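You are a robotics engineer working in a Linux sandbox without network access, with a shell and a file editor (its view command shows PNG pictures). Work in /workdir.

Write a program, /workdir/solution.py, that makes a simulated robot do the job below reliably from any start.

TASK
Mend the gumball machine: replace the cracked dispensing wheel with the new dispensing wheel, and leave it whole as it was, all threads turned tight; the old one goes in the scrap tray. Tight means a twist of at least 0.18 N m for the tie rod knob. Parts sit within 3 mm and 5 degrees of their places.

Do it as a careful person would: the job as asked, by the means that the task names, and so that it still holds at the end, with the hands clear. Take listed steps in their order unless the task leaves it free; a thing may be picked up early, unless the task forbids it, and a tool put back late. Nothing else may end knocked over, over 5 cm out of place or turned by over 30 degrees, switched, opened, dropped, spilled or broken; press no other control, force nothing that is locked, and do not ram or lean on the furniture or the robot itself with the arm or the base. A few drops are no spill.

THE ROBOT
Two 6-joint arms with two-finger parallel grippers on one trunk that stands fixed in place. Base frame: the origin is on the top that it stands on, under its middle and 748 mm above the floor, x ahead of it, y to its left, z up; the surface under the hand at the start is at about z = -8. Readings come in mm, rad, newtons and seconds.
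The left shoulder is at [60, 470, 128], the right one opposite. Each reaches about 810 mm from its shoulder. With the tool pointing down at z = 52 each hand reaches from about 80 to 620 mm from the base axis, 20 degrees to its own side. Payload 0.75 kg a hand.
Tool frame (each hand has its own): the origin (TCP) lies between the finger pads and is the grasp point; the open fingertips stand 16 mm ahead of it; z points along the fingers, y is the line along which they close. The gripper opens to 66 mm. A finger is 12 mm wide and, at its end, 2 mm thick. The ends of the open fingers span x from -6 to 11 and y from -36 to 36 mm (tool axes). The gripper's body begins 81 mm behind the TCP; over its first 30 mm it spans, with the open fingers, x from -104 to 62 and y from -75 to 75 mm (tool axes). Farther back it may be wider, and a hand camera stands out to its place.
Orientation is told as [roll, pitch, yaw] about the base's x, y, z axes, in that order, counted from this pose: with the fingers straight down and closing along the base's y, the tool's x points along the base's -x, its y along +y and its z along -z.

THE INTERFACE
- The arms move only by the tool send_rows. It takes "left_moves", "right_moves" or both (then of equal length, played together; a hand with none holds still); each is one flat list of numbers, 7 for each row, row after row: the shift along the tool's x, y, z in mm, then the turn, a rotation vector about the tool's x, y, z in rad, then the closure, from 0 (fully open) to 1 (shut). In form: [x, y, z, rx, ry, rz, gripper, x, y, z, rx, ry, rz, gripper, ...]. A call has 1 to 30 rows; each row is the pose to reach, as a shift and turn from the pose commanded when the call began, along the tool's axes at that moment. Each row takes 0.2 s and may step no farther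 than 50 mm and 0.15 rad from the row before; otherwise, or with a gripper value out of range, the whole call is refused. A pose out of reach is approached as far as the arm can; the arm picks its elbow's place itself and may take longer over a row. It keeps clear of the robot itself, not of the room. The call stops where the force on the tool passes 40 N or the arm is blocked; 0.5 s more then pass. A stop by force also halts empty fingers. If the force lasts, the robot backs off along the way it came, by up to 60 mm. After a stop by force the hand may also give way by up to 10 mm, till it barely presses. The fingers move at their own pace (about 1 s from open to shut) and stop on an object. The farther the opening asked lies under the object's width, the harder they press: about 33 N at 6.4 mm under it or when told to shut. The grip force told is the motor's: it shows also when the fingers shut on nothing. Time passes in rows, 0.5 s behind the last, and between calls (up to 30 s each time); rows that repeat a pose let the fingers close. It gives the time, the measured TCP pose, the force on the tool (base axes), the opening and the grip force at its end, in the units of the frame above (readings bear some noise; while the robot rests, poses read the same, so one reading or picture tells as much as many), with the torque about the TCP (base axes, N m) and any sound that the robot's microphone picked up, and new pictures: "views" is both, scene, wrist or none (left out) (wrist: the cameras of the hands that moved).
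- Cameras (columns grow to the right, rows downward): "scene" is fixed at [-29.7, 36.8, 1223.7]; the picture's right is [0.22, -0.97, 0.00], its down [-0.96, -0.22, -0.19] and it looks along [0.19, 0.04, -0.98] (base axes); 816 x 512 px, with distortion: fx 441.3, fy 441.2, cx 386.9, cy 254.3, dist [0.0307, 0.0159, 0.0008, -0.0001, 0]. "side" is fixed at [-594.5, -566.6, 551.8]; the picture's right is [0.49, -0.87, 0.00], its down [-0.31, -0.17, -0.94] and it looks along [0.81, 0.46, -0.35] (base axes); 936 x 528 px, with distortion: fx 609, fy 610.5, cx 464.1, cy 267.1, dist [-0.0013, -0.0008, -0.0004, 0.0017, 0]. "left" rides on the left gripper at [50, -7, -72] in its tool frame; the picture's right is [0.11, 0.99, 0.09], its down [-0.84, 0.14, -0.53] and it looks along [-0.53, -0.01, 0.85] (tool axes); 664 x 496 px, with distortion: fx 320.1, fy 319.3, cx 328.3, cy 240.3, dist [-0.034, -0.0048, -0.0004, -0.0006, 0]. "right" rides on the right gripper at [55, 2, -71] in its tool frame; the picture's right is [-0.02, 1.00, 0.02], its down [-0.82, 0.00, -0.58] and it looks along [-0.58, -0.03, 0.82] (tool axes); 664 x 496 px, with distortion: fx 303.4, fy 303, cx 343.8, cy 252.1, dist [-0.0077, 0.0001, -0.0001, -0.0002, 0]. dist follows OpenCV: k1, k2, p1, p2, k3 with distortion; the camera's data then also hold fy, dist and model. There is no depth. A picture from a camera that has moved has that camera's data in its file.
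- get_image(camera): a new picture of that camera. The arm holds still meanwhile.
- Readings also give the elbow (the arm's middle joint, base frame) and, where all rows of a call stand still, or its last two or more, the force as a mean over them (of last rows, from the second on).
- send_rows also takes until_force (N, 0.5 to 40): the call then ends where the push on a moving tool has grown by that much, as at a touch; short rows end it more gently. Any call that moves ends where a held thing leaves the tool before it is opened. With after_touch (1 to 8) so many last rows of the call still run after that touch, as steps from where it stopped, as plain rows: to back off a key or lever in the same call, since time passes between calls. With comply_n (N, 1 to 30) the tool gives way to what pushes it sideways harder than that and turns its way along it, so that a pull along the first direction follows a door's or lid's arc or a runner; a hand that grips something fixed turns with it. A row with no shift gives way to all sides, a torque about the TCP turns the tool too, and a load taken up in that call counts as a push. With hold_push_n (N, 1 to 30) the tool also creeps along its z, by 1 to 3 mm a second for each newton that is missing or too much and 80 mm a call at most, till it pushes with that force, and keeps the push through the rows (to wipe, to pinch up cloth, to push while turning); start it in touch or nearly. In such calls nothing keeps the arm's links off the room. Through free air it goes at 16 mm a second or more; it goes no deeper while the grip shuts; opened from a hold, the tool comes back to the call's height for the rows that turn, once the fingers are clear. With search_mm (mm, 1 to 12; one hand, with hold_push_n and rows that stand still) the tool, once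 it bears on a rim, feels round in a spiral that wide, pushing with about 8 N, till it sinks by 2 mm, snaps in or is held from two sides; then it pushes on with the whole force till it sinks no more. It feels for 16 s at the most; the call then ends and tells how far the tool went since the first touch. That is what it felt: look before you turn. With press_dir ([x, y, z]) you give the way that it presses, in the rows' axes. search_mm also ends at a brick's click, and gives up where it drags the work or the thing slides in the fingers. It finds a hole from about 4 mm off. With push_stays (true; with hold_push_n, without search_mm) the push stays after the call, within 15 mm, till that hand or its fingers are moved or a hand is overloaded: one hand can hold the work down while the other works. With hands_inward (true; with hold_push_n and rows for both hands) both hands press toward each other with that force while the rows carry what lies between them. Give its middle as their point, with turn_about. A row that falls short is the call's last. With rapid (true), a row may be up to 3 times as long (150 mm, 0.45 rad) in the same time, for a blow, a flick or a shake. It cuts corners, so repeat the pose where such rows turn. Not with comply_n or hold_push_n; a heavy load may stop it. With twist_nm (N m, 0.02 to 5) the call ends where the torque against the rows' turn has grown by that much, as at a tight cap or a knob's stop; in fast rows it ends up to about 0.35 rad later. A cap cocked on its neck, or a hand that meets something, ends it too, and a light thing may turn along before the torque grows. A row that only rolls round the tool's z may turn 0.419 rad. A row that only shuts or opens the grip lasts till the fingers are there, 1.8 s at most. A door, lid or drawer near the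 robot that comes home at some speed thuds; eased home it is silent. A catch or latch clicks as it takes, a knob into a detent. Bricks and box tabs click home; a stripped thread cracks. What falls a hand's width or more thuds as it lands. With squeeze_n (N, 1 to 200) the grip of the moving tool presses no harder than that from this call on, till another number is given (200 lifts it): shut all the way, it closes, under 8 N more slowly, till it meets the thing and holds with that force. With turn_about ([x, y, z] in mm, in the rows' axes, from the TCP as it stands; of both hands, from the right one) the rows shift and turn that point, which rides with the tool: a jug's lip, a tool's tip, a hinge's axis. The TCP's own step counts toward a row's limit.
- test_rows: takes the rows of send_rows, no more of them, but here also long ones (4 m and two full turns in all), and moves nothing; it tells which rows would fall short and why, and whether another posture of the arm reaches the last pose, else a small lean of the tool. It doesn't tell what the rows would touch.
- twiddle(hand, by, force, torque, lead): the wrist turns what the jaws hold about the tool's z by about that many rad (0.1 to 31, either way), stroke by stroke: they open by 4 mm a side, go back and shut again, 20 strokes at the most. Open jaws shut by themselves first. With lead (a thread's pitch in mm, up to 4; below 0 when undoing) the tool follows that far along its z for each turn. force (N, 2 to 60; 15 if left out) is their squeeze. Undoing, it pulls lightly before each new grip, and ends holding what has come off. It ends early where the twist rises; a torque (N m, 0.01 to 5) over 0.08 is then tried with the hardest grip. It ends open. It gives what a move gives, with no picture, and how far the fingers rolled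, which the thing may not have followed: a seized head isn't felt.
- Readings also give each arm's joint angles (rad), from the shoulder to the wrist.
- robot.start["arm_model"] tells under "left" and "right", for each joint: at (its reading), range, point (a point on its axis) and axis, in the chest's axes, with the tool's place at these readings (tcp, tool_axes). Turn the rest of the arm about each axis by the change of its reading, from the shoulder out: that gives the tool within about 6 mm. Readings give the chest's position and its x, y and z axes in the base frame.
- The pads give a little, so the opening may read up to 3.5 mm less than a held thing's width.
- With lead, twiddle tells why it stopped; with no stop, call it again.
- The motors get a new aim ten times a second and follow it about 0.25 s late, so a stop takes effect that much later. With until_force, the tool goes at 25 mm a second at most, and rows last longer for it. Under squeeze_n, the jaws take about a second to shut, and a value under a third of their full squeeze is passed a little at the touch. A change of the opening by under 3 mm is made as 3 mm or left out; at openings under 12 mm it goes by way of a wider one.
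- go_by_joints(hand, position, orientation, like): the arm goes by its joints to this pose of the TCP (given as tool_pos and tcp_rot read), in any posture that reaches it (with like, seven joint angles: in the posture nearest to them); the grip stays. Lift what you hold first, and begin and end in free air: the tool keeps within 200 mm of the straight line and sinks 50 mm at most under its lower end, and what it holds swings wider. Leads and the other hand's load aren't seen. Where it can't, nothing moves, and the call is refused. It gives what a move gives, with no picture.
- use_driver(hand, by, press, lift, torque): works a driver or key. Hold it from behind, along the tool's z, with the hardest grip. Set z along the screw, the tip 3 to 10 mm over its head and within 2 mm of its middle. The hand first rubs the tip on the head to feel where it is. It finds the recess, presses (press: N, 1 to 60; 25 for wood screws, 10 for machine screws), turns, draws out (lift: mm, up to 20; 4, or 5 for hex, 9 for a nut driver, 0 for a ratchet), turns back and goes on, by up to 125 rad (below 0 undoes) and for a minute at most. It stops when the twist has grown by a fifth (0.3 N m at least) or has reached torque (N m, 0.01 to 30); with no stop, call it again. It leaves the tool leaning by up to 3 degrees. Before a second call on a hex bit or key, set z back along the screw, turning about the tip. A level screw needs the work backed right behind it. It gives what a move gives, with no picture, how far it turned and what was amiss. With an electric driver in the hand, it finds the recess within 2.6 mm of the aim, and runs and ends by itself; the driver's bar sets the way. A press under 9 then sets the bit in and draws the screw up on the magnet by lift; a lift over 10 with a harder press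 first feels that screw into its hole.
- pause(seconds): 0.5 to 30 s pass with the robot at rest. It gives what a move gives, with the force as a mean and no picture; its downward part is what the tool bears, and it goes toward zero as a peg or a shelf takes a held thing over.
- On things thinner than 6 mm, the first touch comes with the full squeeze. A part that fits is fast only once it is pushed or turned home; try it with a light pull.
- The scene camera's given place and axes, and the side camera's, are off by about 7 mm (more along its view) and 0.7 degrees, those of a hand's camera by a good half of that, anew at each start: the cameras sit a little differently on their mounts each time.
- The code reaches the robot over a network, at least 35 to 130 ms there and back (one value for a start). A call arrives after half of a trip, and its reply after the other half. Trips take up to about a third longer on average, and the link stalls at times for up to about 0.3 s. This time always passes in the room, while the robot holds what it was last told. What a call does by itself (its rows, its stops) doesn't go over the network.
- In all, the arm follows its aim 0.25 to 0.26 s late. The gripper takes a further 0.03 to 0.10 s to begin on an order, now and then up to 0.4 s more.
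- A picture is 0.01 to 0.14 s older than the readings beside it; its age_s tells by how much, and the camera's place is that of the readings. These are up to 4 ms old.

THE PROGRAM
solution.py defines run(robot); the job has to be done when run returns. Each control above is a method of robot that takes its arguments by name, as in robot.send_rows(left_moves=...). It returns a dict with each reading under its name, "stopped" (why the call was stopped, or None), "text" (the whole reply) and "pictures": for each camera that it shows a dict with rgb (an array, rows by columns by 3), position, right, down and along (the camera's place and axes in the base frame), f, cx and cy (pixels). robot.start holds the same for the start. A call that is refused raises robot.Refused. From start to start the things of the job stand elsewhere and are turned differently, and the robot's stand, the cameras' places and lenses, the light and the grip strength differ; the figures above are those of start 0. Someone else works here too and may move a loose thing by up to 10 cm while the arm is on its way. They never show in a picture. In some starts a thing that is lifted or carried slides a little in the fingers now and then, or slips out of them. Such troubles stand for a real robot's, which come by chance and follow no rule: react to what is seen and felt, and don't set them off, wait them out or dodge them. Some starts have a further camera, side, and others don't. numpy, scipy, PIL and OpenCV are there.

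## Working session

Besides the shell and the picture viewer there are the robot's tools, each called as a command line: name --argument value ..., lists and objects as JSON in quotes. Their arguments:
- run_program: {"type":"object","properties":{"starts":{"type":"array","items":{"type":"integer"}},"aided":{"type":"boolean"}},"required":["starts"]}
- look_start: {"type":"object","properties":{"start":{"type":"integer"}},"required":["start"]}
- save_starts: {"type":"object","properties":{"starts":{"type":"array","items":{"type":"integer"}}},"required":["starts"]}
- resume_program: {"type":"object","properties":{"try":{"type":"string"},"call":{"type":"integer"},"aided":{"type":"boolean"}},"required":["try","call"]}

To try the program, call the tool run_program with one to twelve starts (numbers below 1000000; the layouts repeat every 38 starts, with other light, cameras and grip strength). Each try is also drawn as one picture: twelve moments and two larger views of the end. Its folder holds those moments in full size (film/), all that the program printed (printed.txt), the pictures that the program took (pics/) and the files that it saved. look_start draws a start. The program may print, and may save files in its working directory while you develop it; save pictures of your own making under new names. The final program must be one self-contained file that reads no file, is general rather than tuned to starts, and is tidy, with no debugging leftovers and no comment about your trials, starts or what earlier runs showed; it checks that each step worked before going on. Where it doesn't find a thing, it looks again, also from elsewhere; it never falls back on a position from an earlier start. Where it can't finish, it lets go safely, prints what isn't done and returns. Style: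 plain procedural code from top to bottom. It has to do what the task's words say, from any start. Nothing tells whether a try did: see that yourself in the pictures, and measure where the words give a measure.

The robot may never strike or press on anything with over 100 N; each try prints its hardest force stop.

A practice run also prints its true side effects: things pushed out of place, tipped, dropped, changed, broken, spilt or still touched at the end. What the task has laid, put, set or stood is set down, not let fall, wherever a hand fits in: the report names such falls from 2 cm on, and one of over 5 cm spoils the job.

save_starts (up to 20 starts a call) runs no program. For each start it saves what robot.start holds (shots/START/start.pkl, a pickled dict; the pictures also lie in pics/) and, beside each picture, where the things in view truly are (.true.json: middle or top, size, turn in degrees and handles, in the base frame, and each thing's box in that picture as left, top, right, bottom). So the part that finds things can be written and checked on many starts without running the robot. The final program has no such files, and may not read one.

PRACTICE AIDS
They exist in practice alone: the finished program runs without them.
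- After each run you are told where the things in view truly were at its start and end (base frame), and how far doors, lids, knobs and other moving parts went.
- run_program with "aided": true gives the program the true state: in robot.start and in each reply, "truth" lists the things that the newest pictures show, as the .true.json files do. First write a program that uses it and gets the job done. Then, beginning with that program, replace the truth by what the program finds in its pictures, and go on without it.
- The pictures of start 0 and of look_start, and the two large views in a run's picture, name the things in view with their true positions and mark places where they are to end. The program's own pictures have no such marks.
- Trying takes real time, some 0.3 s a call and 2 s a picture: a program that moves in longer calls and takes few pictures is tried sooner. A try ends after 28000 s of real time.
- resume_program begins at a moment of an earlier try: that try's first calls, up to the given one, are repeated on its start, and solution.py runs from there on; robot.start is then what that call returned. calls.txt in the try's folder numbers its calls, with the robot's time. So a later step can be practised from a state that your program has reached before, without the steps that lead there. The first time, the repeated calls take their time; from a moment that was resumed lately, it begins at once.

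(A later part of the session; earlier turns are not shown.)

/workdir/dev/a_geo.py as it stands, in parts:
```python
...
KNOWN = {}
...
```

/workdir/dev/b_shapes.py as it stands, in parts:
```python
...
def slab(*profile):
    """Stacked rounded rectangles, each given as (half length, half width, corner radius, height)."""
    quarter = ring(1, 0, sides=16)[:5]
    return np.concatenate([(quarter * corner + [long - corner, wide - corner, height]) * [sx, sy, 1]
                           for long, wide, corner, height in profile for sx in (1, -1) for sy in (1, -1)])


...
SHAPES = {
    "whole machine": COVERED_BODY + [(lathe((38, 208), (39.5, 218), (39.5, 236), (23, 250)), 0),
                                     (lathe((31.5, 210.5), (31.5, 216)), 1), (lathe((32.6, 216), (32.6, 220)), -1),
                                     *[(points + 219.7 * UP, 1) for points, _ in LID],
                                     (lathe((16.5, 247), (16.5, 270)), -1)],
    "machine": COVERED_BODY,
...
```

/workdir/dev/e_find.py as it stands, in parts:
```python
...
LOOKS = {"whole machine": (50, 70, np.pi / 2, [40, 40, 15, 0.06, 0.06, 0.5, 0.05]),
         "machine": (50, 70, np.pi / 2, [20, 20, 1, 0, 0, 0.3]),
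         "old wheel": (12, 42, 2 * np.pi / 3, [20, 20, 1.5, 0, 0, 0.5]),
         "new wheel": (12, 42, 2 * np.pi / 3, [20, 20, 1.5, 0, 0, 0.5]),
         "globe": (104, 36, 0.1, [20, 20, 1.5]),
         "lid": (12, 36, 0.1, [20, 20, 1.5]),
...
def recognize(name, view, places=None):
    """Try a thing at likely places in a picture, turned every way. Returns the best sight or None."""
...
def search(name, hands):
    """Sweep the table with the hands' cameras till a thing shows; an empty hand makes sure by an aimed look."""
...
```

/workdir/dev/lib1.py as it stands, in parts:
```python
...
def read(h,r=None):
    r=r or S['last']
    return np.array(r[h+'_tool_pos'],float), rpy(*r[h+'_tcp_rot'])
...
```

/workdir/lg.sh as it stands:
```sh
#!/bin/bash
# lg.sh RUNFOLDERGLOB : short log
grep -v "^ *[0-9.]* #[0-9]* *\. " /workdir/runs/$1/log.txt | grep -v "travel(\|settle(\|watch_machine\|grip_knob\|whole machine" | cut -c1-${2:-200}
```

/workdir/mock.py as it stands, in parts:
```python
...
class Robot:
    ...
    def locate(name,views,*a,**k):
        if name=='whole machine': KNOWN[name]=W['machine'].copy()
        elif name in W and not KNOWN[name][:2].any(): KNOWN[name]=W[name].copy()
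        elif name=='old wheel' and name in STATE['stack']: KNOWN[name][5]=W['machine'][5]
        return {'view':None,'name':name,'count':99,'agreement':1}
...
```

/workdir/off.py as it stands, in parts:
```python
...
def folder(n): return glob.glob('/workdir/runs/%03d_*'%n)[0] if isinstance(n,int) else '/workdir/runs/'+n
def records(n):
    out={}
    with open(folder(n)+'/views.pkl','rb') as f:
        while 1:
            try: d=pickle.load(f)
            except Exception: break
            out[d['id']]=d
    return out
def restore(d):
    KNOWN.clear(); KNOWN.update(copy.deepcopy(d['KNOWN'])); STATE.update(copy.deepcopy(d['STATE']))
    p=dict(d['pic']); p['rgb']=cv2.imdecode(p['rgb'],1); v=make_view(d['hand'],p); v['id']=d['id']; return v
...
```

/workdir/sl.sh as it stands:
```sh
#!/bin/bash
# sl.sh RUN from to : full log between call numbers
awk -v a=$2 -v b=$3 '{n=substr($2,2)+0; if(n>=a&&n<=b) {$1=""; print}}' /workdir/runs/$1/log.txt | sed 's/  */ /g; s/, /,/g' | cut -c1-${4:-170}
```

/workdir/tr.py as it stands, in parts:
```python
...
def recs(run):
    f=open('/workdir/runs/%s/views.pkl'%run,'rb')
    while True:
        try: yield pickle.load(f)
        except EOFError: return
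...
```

```bash
cd /workdir && grep -n "screw_in(\|unscrew(" runs/024_start21/log.txt; ./sl.sh 024_start21 400 480 150 | grep -v "settle(" | head -n 120
```

```text
111:  88.5 #68  unscrew(right)
606: 496.6 #390  screw_in(right)
 #400 . r n1 P[141.6 -7.9 244.2] h-2.68 l0.01 F[1.0,6.1,2.2] T[-0.01,0.0,-0.04] gap 49.9 gf 0
 #401 . r n1 P[143.9 -7.8 246.6] h-2.68 l0.00 F[0.9,5.2,1.7] T[-0.03,-0.04,0.0] gap 49.9 gf 0
 #402 . r n1 P[144. -7.9 248.4] h-2.68 l0.01 F[0.2,3.9,1.3] T[-0.01,0.02,-0.01] gap 49.9 gf 0
 #403 . r n1 P[143. -9.5 248.3] h-2.68 l0.00 F[-2.0,-4.2,0.2] T[0.08,0.05,-0.03] gap 25.9 gf 33
 #404 . r n15 P[142.5 -9.2 247.7] h-0.78 l0.00 F[-1.0,0.8,0.2] T[0.05,-0.13,0.08] gap 26.2 gf 33
 #405 . r n1 P[142.2 -8.6 247.7] h-0.79 l0.00 F[0.1,0.7,1.1] T[-0.06,0.02,0.03] gap 42.1 gf 0
 #405 grip_knob(right 7.12 -2.20)
 #406 . r n11 P[143.7 -8.1 246.7] h-2.71 l0.01 F[-1.3,-0.8,-0.1] T[0.01,0.06,-0.05] gap 42.1 gf 0
 #407 locate(lid v407 20 0.45) -> sight(0.83 n63) [144.1 -8.6 193.3 | -0.2 -0.0 2.3 | 0.878 1.00 1.00] ERR [1. 2.5 0.6] yaw -89.0 tilt 0
 #408 . r n1 P[144.4 -8.3 246.6] h-2.71 l0.01 F[0.3,3.3,3.6] T[0.18,0.08,-0.01] gap 26.2 gf 33
 #409 . r n15 P[139.8 -6.8 246.1] h-0.80 l0.01 F[-1.0,3.1,-0.9] T[0.03,0.11,0.11] gap 26.2 gf 33
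 #410 . r n1 P[141.3 -7.3 246.2] h-0.81 l0.01 F[0.2,2.3,2.4] T[-0.03,0.02,0.1] gap 42.1 gf 0
 #410 grip_knob(right 6.25 -2.20)
 #411 . r n12 P[142.7 -8.4 246.8] h-2.71 l0.01 F[0.0,1.5,0.6] T[0.02,0.04,-0.05] gap 42.1 gf 0
 #412 locate(lid v412 20 0.45) -> sight(0.94 n62) [142.3 -6.9 193.0 | -0.2 -0.0 2.3 | 0.878 1.00 1.00] ERR [0.3 2.1 0.3] yaw -90.0 tilt 0
 #413 . r n1 P[144.2 -7.6 243.1] h-2.68 l0.01 F[-0.5,-7.0,-4.2] T[0.06,0.06,-0.03] gap 42.1 gf 0
 #414 . r n1 P[142.8 -6.5 243.3] h-2.68 l0.00 F[1.5,1.8,-1.2] T[-0.03,-0.05,0.07] gap 42.1 gf 0
 #415 . r n1 P[142.8 -5.5 242.3] h-2.68 l0.00 F[0.9,5.0,1.2] T[-0.02,0.03,0.03] gap 42.1 gf 0
 #416 . r n1 P[143.6 -6.2 242. ] h-2.68 l0.00 F[1.9,3.1,4.0] T[0.17,0.0,0.01] gap 26.2 gf 33
 #417 . r n15 P[135.8 -3. 241.2] h-0.77 l0.02 F[0.0,8.3,4.2] T[-0.12,0.01,0.08] gap 26.2 gf 33
 #418 . r n1 P[139.8 -6.3 241.4] h-0.78 l0.01 F[-0.7,-2.0,-0.4] T[0.06,0.01,0.09] gap 42.3 gf 0
 #418 grip_knob(right 5.37 -2.20)
 #419 . r n11 P[141.9 -5.8 239.8] h-2.71 l0.00 F[-0.3,2.7,0.8] T[-0.03,0.0,-0.1] gap 42.3 gf 0
 #420 locate(lid v420 20 0.45) -> sight(0.89 n63) [139.4 -3.6 192.8 | -0.2 -0.0 2.3 | 0.878 1.00 1.00] ERR [0.4 2.5 0.1] yaw -94.0 tilt 0
 #421 . r n1 P[141.7 -5. 244.5] h-2.67 l0.00 F[-1.8,-8.2,-3.5] T[0.05,-0.01,-0.03] gap 42.3 gf 0
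 #422 . r n1 P[138.8 -4. 241.7] h-2.67 l0.01 F[-0.4,-1.6,0.1] T[-0.08,-0.01,0.04] gap 42.3 gf 0
 #423 . r n1 P[139.4 -3.4 241.5] h-2.67 l0.01 F[0.1,-3.3,-2.4] T[0.06,-0.01,0.02] gap 42.3 gf 0
 #424 . r n1 P[139.6 -3.6 241.5] h-2.67 l0.01 F[0.1,-4.1,-0.8] T[0.08,0.03,0.03] gap 26.2 gf 33
 #425 . r n15 P[136.4 -3.3 241. ] h-0.77 l0.00 F[0.9,2.3,1.3] T[-0.25,0.21,0.07] gap 26.2 gf 33
 #426 . r n1 P[136.5 -2.2 239.2] h-0.77 l0.00 F[0.6,4.9,1.4] T[-0.01,0.02,0.06] gap 42.3 gf 0
 #426 grip_knob(right 4.50 -2.20)
 #427 . r n11 P[137.5 -3.9 239.8] h-2.70 l0.01 F[-0.8,-3.4,-2.0] T[-0.08,-0.04,-0.07] gap 42.3 gf 0
 #428 locate(lid v428 20 0.45) -> sight(0.90 n62) [139.3 -3.6 192.7 | -0.2 -0.0 2.3 | 0.878 1.00 1.00] ERR [ 0.3 2.4 -0. ] yaw -94.0 tilt 0
 #429 . r n1 P[139.6 -2.1 239.7] h-2.67 l0.00 F[0.7,2.4,-0.5] T[-0.05,0.01,-0.06] gap 42.3 gf 0
 #430 . r n1 P[139.5 -2.5 241.1] h-2.67 l0.01 F[0.6,3.8,-0.2] T[-0.02,-0.04,0.07] gap 42.3 gf 0
 #431 . r n1 P[139.6 -3. 241.1] h-2.67 l0.00 F[0.4,1.2,-0.3] T[-0.02,0.04,0.0] gap 42.3 gf 0
 #432 . r n1 P[139.6 -3.5 241.3] h-2.67 l0.00 F[0.0,-3.1,-0.7] T[0.04,0.0,0.0] gap 26.2 gf 33
 #433 . r n15 P[136.1 -3. 240.9] h-0.77 l0.01 F[-1.0,0.0,0.2] T[0.08,0.07,0.13] gap 26.2 gf 33
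 #434 . r n1 P[136.4 -3.5 240.9] h-0.78 l0.01 F[-1.4,-4.4,-2.6] T[0.01,0.03,0.09] gap 42.1 gf 0
 #434 grip_knob(right 3.62 -2.20)
 #435 . r n11 P[138.7 -4.1 241.5] h-2.70 l0.00 F[-0.3,-2.0,-1.7] T[-0.07,-0.1,-0.11] gap 42.1 gf 0
 #436 locate(lid v436 20 0.45) -> sight(0.87 n60) [139.0 -3.5 192.7 | -0.2 -0.0 2.3 | 0.878 1.00 1.00] ERR [0. 2.6 0. ] yaw -94.0 tilt 0
 #437 . r n1 P[139.1 -3.7 241.4] h-2.69 l0.00 F[-1.0,-4.7,-0.4] T[0.2,0.04,0.0] gap 26.2 gf 33
 #438 . r n15 P[135.2 -1.8 241. ] h-0.79 l0.01 F[-1.1,3.2,-0.5] T[0.0,-0.03,0.11] gap 26.2 gf 32
 #439 . r n1 P[137.1 -3.1 241.1] h-0.79 l0.01 F[1.4,1.4,0.5] T[0.05,0.04,0.08] gap 42.1 gf 0
 #439 grip_knob(right 2.75 -2.20)
 #440 . r n11 P[138.9 -4.2 241.3] h-2.70 l0.00 F[-1.2,-0.8,-0.5] T[-0.02,0.05,-0.07] gap 42.1 gf 0
 #441 locate(lid v441 20 0.45) -> sight(0.91 n58) [137.9 -2.0 192.8 | -0.2 -0.0 2.3 | 0.878 1.00 1.00] ERR [0.9 2.1 0.1] yaw -96.0 tilt 0
 #442 . r n1 P[138.3 -2. 240.9] h-2.67 l0.00 F[-1.7,-8.2,-3.0] T[0.03,-0.03,-0.06] gap 42.1 gf 0
 #443 . r n1 P[138.1 -2.9 241.4] h-2.67 l0.01 F[-0.9,-5.0,-2.9] T[0.04,-0.01,-0.07] gap 42.1 gf 0
 #444 . r n1 P[139. -1.6 240.9] h-2.67 l0.00 F[1.9,1.7,0.0] T[0.19,-0.1,0.0] gap 26.2 gf 34
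 #445 . r n30 P[132.3 1.7 240.2] h-0.76 l0.02 F[-1.3,-3.2,-0.2] T[0.3,-0.12,0.11] gap 26.2 gf 33
 #446 . r n1 P[135.1 0. 240.3] h-0.77 l0.01 F[0.1,3.0,2.5] T[-0.04,0.05,0.08] gap 42.1 gf 0
 #446 grip_knob(right 1.87 -2.20)
 #447 . r n11 P[136.8 -1.5 240.8] h-2.70 l0.01 F[-1.2,-2.0,-1.0] T[-0.02,0.03,-0.02] gap 42.1 gf 0
 #448 locate(lid v448 20 0.45) -> sight(0.88 n58) [135.5 1.1 192.9 | -0.2 -0.0 2.3 | 0.878 1.00 1.00] ERR [0.5 2.2 0.2] yaw -99.0 tilt 0
 #449 . r n1 P[138.1 1.5 238. ] h-2.66 l0.00 F[-0.5,-7.7,-3.2] T[-0.04,0.07,-0.09] gap 42.1 gf 0
 #450 . r n1 P[135. 1.4 239.3] h-2.66 l0.00 F[-0.5,-4.8,-3.0] T[-0.03,0.02,0.07] gap 42.1 gf 0
 #451 . r n1 P[135.1 2.2 239.3] h-2.66 l0.01 F[0.0,0.7,0.8] T[0.03,0.02,0.08] gap 42.1 gf 0
 #452 . r n1 P[135.5 0.8 239.2] h-2.66 l0.01 F[0.8,3.4,6.1] T[-0.25,-0.01,0.01] gap 26.2 gf 33
 #453 . r n30 P[132.8 1.4 238.5] h-0.76 l0.00 F[-0.5,-2.5,0.4] T[-0.32,0.13,0.09] gap 26.2 gf 33
 #454 . r n1 P[132.9 1.9 238.6] h-0.76 l0.00 F[-0.6,-2.4,-0.8] T[-0.05,0.03,0.06] gap 42.3 gf 0
 #454 grip_knob(right 1.00 -2.20)
 #455 . r n11 P[133.3 2.1 238.5] h-2.69 l0.01 F[-0.6,-1.1,0.5] T[-0.01,-0.02,-0.06] gap 42.3 gf 0
 #456 locate(lid v456 20 0.45) -> sight(0.82 n62) [135.4 1.1 192.7 | -0.2 -0.0 2.3 | 0.878 1.00 1.00] ERR [ 0.4 2.1 -0. ] yaw -99.0 tilt 0
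 #457 . r n1 P[135.8 1.3 238.5] h-2.66 l0.00 F[0.7,4.1,1.0] T[-0.05,-0.01,-0.05] gap 42.3 gf 0
 #458 . r n1 P[135.5 0.6 238.4] h-2.65 l0.00 F[-2.5,-2.9,-0.7] T[0.03,-0.04,-0.06] gap 42.3 gf 0
 #459 . r n1 P[135.9 0.9 238.4] h-2.65 l0.00 F[1.3,6.9,7.8] T[-0.32,-0.03,-0.01] gap 26.2 gf 32
 #460 . r n30 P[131.4 3. 237.9] h-0.74 l0.01 F[-0.9,5.1,3.8] T[-0.09,0.06,0.08] gap 26.2 gf 33
 #461 . r n1 P[132.3 1.7 235.7] h-0.75 l0.00 F[0.0,1.9,-0.3] T[0.04,0.04,0.05] gap 42.3 gf 0
 #461 grip_knob(right 0.12 -2.20)
 #462 . r n11 P[134.7 1. 235.6] h-2.69 l0.00 F[-0.9,2.1,0.6] T[0.01,-0.07,-0.09] gap 42.3 gf 0
 #463 locate(lid v463 20 0.45) -> sight(0.91 n58) [134.5 2.5 192.8 | -0.2 -0.0 2.3 | 0.878 1.00 1.00] ERR [0.5 2.5 0.1] yaw -100.0 tilt 0
 #464 . r n1 P[134.1 1.9 237. ] h-2.66 l0.01 F[-1.6,-6.3,-2.6] T[0.02,-0.07,-0.06] gap 42.3 gf 0
 #465 . r n1 P[133.7 2.3 237.2] h-2.65 l0.01 F[-0.3,0.0,0.0] T[-0.01,-0.04,-0.14] gap 42.3 gf 0
 #466 . r n1 P[133.8 1.8 237.2] h-2.64 l0.01 F[-1.1,-3.3,0.1] T[-0.09,-0.02,-0.03] gap 26.2 gf 33
 #467 . r n30 P[132.6 1.7 236.6] h-0.17 l0.01 F[-0.1,0.7,3.2] T[-0.02,-0.05,-0.34] gap 26.2 gf 33 !! ['stopped in row 27 (right hand): the torque grew
 #468 . r n1 P[132.6 2.7 236.5] h-0.16 l0.01 F[0.6,3.1,2.9] T[-0.02,0.05,-0.08] gap 42.3 gf 0
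 #468 tighten(right)
 #468 grip_knob(right 0 -1.20)
 #469 . r n7 P[133. 1.7 235.4] h2.61 l0.01 F[-0.7,-0.2,-0.5] T[0.02,-0.01,-0.06] gap 42.3 gf 0
 #470 locate(lid v470 20 0.45) -> sight(0.88 n59) [134.6 2.0 192.8 | -0.2 -0.0 2.3 | 0.878 1.00 1.00] ERR [0.6 2. 0. ] yaw -100.0 tilt 0
 #471 . r n1 P[134.1 1.8 239. ] h2.63 l0.00 F[0.1,-2.4,-2.7] T[0.05,0.01,-0.03] gap 42.3 gf 0
 #472 . r n1 P[134.4 2.3 239.4] h2.63 l0.00 F[-0.3,-4.3,-3.9] T[0.04,-0.01,-0.07] gap 42.3 gf 0
 #473 . r n1 P[134.2 1.8 239.6] h2.63 l0.00 F[-0.3,-1.6,0.3] T[0.0,0.01,-0.08] gap 26.2 gf 33
 #474 . r n1 P[133.9 1. 239.3] h2.60 l0.01 F[-1.1,-8.3,-1.9] T[0.15,-0.1,0.38] gap 26.2 gf 33
 #475 . r n1 P[133.8 1. 239.4] h2.54 l0.01 F[-0.7,-7.6,0.0] T[0.03,-0.05,0.43] gap 26.2 gf 33
 #476 . r n1 P[133.7 1. 239.4] h2.48 l0.01 F[-1.4,-9.1,-1.3] T[0.03,-0.14,0.45] gap 26.2 gf 33
 #477 . r n1 P[133.8 2.3 240. ] h2.47 l0.00 F[-1.1,-4.5,-4.0] T[-0.1,-0.03,0.05] gap 42.1 gf 0
 #477 tighten -> 0.33
 #478 . r n3 P[133.7 3.5 240.5] h1.39 l0.01 F[0.3,1.3,0.4] T[0.0,-0.01,0.04] gap 42.1 gf 0
 #479 . r n4 P[125.3 -50.7 247.4] h1.37 l0.00 F[2.0,5.8,2.4] T[-0.03,0.01,0.03] gap 42.1 gf 0
 #480 locate(lid v480 20 0.45) -> sight(0.87 n38) [133.7 0.6 193.1 | 0.0 0.0 2.3 | 0.878 1.00 1.00] ERR [-0.3 0.6 0.4] yaw -100.0 tilt 0
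 #480 locate(rod v480 20 0.45) -> sight(0.87 n135) [132.9 0.2 236.6 | 0.0 0.0 2.3 | 0.878 1.00 1.00] ERR [-0.1 0.2 0. ] yaw -168.0 tilt 0
 #480 travel(right P[ 91. -297.8 330. ] h1.39 l0.12)
```

```bash
cd /workdir && ./lg.sh 024_start21 190 | grep -n "stand" | head -30; python3 off.py 024_start21 3 500 52 56 60 64 68 169:stand
```

```text
15:  64.3 #48  search(stand )
16:  65.8 #50    recognize(stand v50) -> sight(0.98 n66) [171.3 296.5 -0.3 | 0.0 0.0 0.7 | 0.881 1.00 1.00]
17:  68.5 #52    locate(stand v52  20) -> sight(0.60 n48) [172.1 295.3 -0.3 | 0.0 0.0 0.4 | 0.839 1.00 0.98]
18:  72.0 #54    recognize(stand v54) -> sight(0.84 n62) [170.8 294.7 -0.3 | 0.0 0.0 0.9 | 0.883 1.00 1.01]
19:  75.5 #56    locate(stand v56  20) -> sight(0.63 n46) [171.6 295.8 -0.3 | 0.0 0.0 0.7 | 0.840 1.00 0.99]
20:  77.0 #58    recognize(stand v58) -> sight(0.96 n52) [169.4 297.4 -0.3 | 0.0 0.0 0.5 | 0.881 1.00 1.00]
21:  78.8 #60    locate(stand v60  20) -> sight(0.66 n47) [171.7 295.6 -0.3 | 0.0 0.0 0.2 | 0.843 1.00 0.98]
22:  81.5 #62    recognize(stand v62) -> sight(0.70 n29) [126.9 -73.8 -0.3 | 0.0 0.0 -6.7 | 0.798 1.00 1.00]
23:  84.0 #64    locate(stand v64  20) -> None [126.9 -73.8 -0.3 | 0.0 0.0 -6.7 | 0.798 1.00 1.00]
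24:  86.1 #66    recognize(stand v66) -> sight(0.98 n62) [171.9 295.8 -0.3 | 0.0 0.0 0.8 | 0.887 1.00 0.98]
25:  88.5 #68    locate(stand v68  20) -> sight(0.78 n49) [171.3 296.3 -0.3 | 0.0 0.0 0.7 | 0.857 1.00 0.96]
52: 230.4 #167    into_stand(left rod)
57: 234.6 #169          locate(stand v169  14 0.45) -> sight(0.65 n78) [168.2 294.2 0.1 | 0.0 0.0 0.7 | 0.857 1.00 0.96]
65: 247.4 #184          locate(stand v184  14 0.45) -> sight(0.71 n79) [168.2 294.3 0.6 | 0.0 0.0 0.6 | 0.857 1.00 0.96]
72: 262.1 #200    into_stand -> sight(0.87 n173) 
162: 470.8 #369          locate(stand v369  14 0.45) -> sight(0.70 n77) [168.4 294.3 1.2 | 0.0 0.0 0.6 | 0.857 1.00 0.96]
```

View /workdir/pics/c.png

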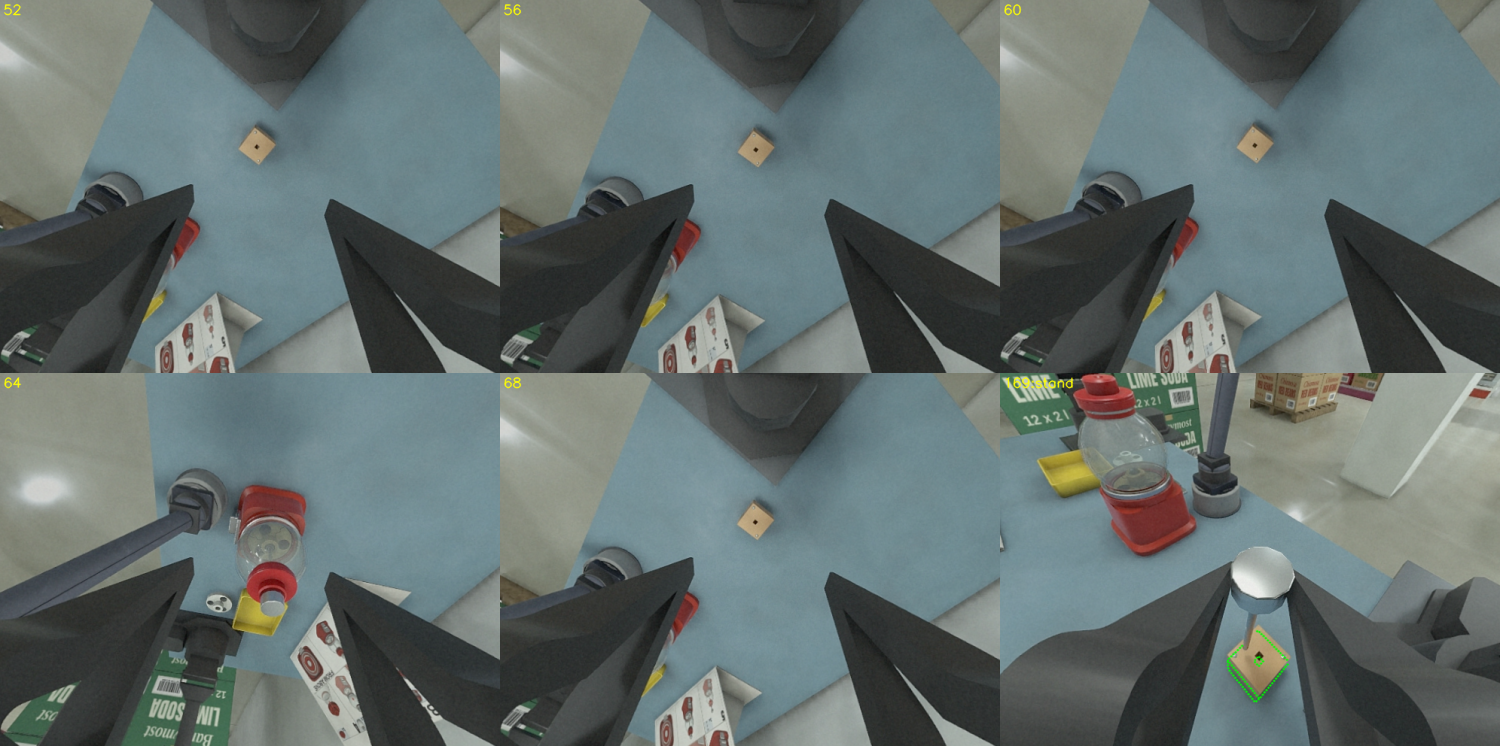

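```bash
cd /workdir && for d in runs/023_* runs/024_* runs/021_*; do echo $d $(grep "CAL machine" $d/log.txt | sed 's/.*| \([0-9.]*\) 1.00 1.00\] lid.*/\1/') $(grep -E "(locate|recognize)\(stand" $d/log.txt | head -4 | sed 's/.*-> \(sight(\)\?\([0-9.None]*\).*| \([0-9.]*\) 1.00 \([0-9.]*\)\].*/\2:\3,\4/'); done
```

```text
runs/023_start11 0.949 1.00:0.954,0.97 0.97:0.955,0.95 0.63:0.930,0.98 0.84:0.930,0.98
runs/023_start15 0.902 1.00:0.909,0.99 0.98:0.909,0.98 1.00:0.908,0.98 0.87:0.908,0.98
runs/023_start18 0.965 0.99:0.968,1.00 0.97:0.967,1.00 1.00:0.973,0.97 0.94:0.973,0.97
runs/023_start21 0.878 0.97:0.880,1.00 0.84:0.880,0.99 1.00:0.877,0.98 0.97:0.877,0.98
runs/023_start26 0.885 1.00:0.893,0.99 0.97:0.895,0.98 0.96:0.893,0.98 0.93:0.893,0.98
runs/023_start27 0.852 1.00:0.854,0.98 1.00:0.859,0.98 0.97:0.843,1.04 1.00:0.843,1.04
runs/023_start32 0.956 1.00:0.970,0.99 0.86:0.970,0.98 1.00:0.972,0.97 0.93:0.972,0.97
runs/023_start34 0.985 1.00:0.993,1.00 1.00:0.992,1.00 0.98:0.998,0.97 0.94:0.998,0.97
runs/023_start35 0.857 0.99:0.869,0.97 0.84:0.871,0.97 1.00:0.866,0.97 0.98:0.866,0.97
runs/023_start36 0.963 0.95:0.967,1.00 1.00:0.968,0.99 1.00:0.971,0.98 0.98:0.971,0.98
runs/023_start37 0.934 0.96:0.944,1.00 0.99:0.943,1.00 1.00:0.941,0.99
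runs/023_start8 0.880 1.00:0.882,0.99 0.84:0.878,0.98 0.92:0.869,1.01 0.97:0.869,1.01
runs/024_start11 0.959 1.00:0.969,0.98 0.94:0.969,0.97 0.86:0.969,0.97 0.87:0.969,0.97
runs/024_start12 0.995 0.92:0.992,0.98 1.00:1.006,0.98 0.98:1.006,0.98 1.00:1.006,0.98
runs/024_start19 0.931 1.00:0.930,1.00 0.98:0.934,0.99 0.99:0.934,0.99 0.99:0.934,0.99
runs/024_start21 0.878 0.98:0.881,1.00 0.60:0.839,0.98 0.84:0.883,1.01 0.63:0.840,0.99
runs/024_start22 0.919 1.00:0.921,1.02 0.96:0.924,1.02 1.00:0.924,1.02 0.99:0.924,1.02
runs/024_start24 0.974 1.00:0.978,1.00 1.00:0.977,1.00 1.00:0.977,1.00 1.00:0.977,1.00
runs/024_start27 0.852 1.00:0.858,0.99 1.00:0.861,0.99 0.99:0.861,0.99 1.00:0.861,0.99
runs/024_start37 0.942 0.97:0.948,1.00 0.98:0.948,0.99 1.00:0.948,0.99 1.00:0.948,0.99
runs/024_start4 0.959 1.00:0.971,0.97 0.98:0.975,0.97 0.99:0.975,0.97 0.99:0.975,0.97
runs/024_start7 0.976 1.00:0.984,1.00 0.83:0.983,0.99 0.99:0.983,0.99 0.99:0.983,0.99
runs/024_start8 0.886 1.00:0.891,1.01 0.79:0.887,1.00 0.97:0.887,1.00 0.98:0.887,1.00
runs/024_start9 0.925 1.00:0.935,0.99 0.87:0.936,0.98 1.00:0.936,0.98 1.00:0.936,0.98
runs/021_start23 0.850 1.00:0.860,0.99 1.00:0.861,0.98 1.00:0.861,0.97 1.00:0.861,0.97
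runs/021_start3 0.896 0.99:0.906,0.98 0.79:0.903,0.97 1.00:0.901,0.98 1.00:0.901,0.98
runs/021_start31 0.846 0.99:0.857,0.99 0.91:0.859,0.98 1.00:0.857,0.97 0.86:0.857,0.97
runs/021_start6 0.863 0.91:0.871,0.99 0.81:0.866,0.98 1.00:0.874,0.95 1.00:0.874,0.95
```

```bash
cd /workdir && cat > t_stand.py <<'E'
import off,re,glob
from off import *
off.SHAPES["stand"]=[(slab((26.9, 26.9, 0.5, 0), (26.9, 26.9, 0.5, 53.3)), 1), (slab((26.9, 26.9, 0.5, 53.3)), 2),(slab((3.9, 3.9, 0.1, 53.3)), 0)]
for run in ['024_start21','024_start8','024_start7','024_start9','023_start21','023_start35','023_start32','024_start11']:
    R=records(run); out=[]
    for l in open(folder(run)+'/log.txt'):
        m=re.search(r'(locate|recognize)\(stand v(\d+)',l)
        if not m: continue
        v=restore(R[int(m[2])]); KNOWN['stand'][6:]=KNOWN['machine'][6],1,1
        off.LOOKS['stand']=(35, 32, np.pi / 2, [20, 20, 0.5, 0, 0, 0.5])
        s=recognize('stand',v) if m[1]=='recognize' else locate('stand',[v],[20, 20, 0.5, 0, 0, 0.5],20,0.3)
        out.append('%s %.2f %s'%(m[2],s['agreement'],s['pose'][:3].round(1)) if s else m[2]+' x')
    print(run,' | '.join(out))
E
python3 t_stand.py
```

```text
024_start21 50 0.98 [171.4 296.4  -0.3] | 52 0.69 [170.6 296.9  -0.3] | 54 0.84 [171.1 294.6  -0.3] | 56 0.78 [170.  297.2  -0.3] | 58 0.98 [169.4 297.4  -0.3] | 60 0.75 [170.1 297.1  -0.3] | 62 0.60 [130.8 -79.1  -0.3] | 64 0.43 [123.1 -44.1  -0.3] | 66 0.98 [171.8 295.7  -0.3] | 68 0.76 [169.9 297.1  -0.3] | 169 0.99 [167.8 293.5  -0.3] | 184 0.96 [167.9 293.7  -0.1] | 369 0.96 [168.1 293.7   0.5]
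024_start8 48 1.00 [171.8 294.2 -10.7] | 50 0.81 [171.  295.3 -10.7] | 156 1.00 [168.4 293.8 -10.6] | 337 0.97 [168.1 294.1 -10.3] | 362 0.97 [168.  293.8 -10. ] | 387 1.00 [168.3 294.   -9.8]
024_start7 48 1.00 [224.7 369.   -3.3] | 50 0.83 [224.3 369.8  -3.3] | 157 0.99 [224.4 368.1  -3.3] | 356 0.99 [224.7 368.2  -3.1]
024_start9 48 1.00 [240.3 327.2  -7.2] | 50 0.87 [240.2 327.5  -7.2] | 162 1.00 [240.2 326.9  -7.1] | 355 1.00 [240.2 326.9  -6.9]
023_start21 46 0.97 [171.6 296.2  -0.8] | 48 0.86 [170.9 297.5  -0.8] | 50 1.00 [169.6 296.8  -1.1] | 160 0.97 [167.7 293.7  -0.9] | 172 0.90 [167.8 293.9  -0.6] | 182 0.95 [168.1 294.1  -0.4] | 192 0.99 [167.8 293.8  -0.3]
023_start35 44 0.99 [200.5 371.7  -1.5] | 46 0.83 [200.7 371.5  -1.5] | 48 1.00 [200.9 372.1  -1.7] | 161 0.98 [199.7 370.3  -1.7]
023_start32 45 1.00 [209.6 369.9  -8.2] | 47 0.86 [210.7 369.3  -8.1] | 49 0.89 [211.3 370.1  -8.1] | 149 0.92 [209.9 369.5  -8. ]
024_start11 48 0.99 [201.5 276.2  -4.4] | 50 0.94 [201.4 275.3  -4.4] | 145 0.87 [200.  272.9  -4.2] | 347 0.87 [199.8 273.3  -3.8]
```

```bash
cd /workdir && cat > t_ax.py <<'E'
import sys,glob,tr,re,numpy as np
for d in sorted(glob.glob('/workdir/runs/02[34]_*')):
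    L=open(d+'/log.txt').read()
    m=re.search(r'#(\d+)\s+into_machine\(\w+ rod',L)
    if not m: continue
    n=int(m[1]); R={r['id']:r for r in tr.recs(d.split('/')[-1])}
    r=R[max(i for i in R if i<n)]; T=r['truth']; K=r['KNOWN']
    c=lambda k:np.array(T[k]['centre'][:2])
    try: print(d[-11:],'true globe-wheel',c('machine globe')-c('new dispensing wheel'),'lid-wheel',c('machine lid')-c('new dispensing wheel'),'believed lid-machine',(K['lid']-K['machine'])[:2].round(1),'lid-wheel',(K['lid']-K['new wheel'])[:2].round(1))
    except KeyError: pass
E
python3 t_ax.py
```

```text
023_start15 true globe-wheel [-1.  3.] lid-wheel [-1.  4.] believed lid-machine [-1.5  2.5] lid-wheel [-1.6  3. ]
023_start18 true globe-wheel [0. 0.] lid-wheel [-1.  1.] believed lid-machine [-0.6  1.9] lid-wheel [0.  1.7]
023_start21 true globe-wheel [0. 0.] lid-wheel [-1.  0.] believed lid-machine [-0.5 -0.4] lid-wheel [0.3 0.1]
023_start26 true globe-wheel [0. 2.] lid-wheel [0. 1.] believed lid-machine [-0.7  0.2] lid-wheel [-0.3  1.6]
023_start27 true globe-wheel [1. 1.] lid-wheel [2. 0.] believed lid-machine [ 0.4 -2.2] lid-wheel [ 0.5 -1.4]
023_start32 true globe-wheel [ 2. -1.] lid-wheel [ 1. -1.] believed lid-machine [-0.6 -1.5] lid-wheel [-0.3 -1.5]
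023_start34 true globe-wheel [-1.  3.] lid-wheel [-2.  4.] believed lid-machine [-2.4  2.9] lid-wheel [-1.9  4.2]
023_start35 true globe-wheel [-1.  0.] lid-wheel [-2. -1.] believed lid-machine [-0.9 -0.4] lid-wheel [-2.  -0.8]
023_start36 true globe-wheel [-1.  1.] lid-wheel [0. 2.] believed lid-machine [0.4 1.4] lid-wheel [-0.1  2. ]
024_start11 true globe-wheel [-1.  1.] lid-wheel [-1.  0.] believed lid-machine [-0.5 -0.1] lid-wheel [-0.9  0.4]
024_start12 true globe-wheel [1. 2.] lid-wheel [1. 3.] believed lid-machine [0.  1.6] lid-wheel [0.3 2.2]
024_start19 true globe-wheel [ 0. -3.] lid-wheel [ 0. -4.] believed lid-machine [ 0.1 -2.6] lid-wheel [-0.1 -3.2]
024_start21 true globe-wheel [-1.  1.] lid-wheel [-1.  2.] believed lid-machine [-0.4  0.7] lid-wheel [-0.4  1.2]
024_start22 true globe-wheel [-1.  0.] lid-wheel [0. 1.] believed lid-machine [0.6 0.1] lid-wheel [0.5 0.5]
024_start24 true globe-wheel [0. 2.] lid-wheel [0. 2.] believed lid-machine [0.7 1.7] lid-wheel [0.1 2.5]
024_start27 true globe-wheel [0. 1.] lid-wheel [0. 1.] believed lid-machine [-1.9 -0.3] lid-wheel [-2.8 -1. ]
024_start37 true globe-wheel [-1.  2.] lid-wheel [-1.  3.] believed lid-machine [-0.9  2.9] lid-wheel [-0.6  3.1]
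/024_start4 true globe-wheel [0. 1.] lid-wheel [0. 3.] believed lid-machine [0.1 0.9] lid-wheel [0.5 2.4]
/024_start7 true globe-wheel [0. 1.] lid-wheel [-1.  2.] believed lid-machine [-1.   0.3] lid-wheel [-0.7  1.8]
/024_start8 true globe-wheel [0. 3.] lid-wheel [0. 4.] believed lid-machine [0.9 2. ] lid-wheel [0.7 2.3]
/024_start9 true globe-wheel [-1. -2.] lid-wheel [-1. -3.] believed lid-machine [ 0.3 -1.9] lid-wheel [-0.3 -2.4]
```

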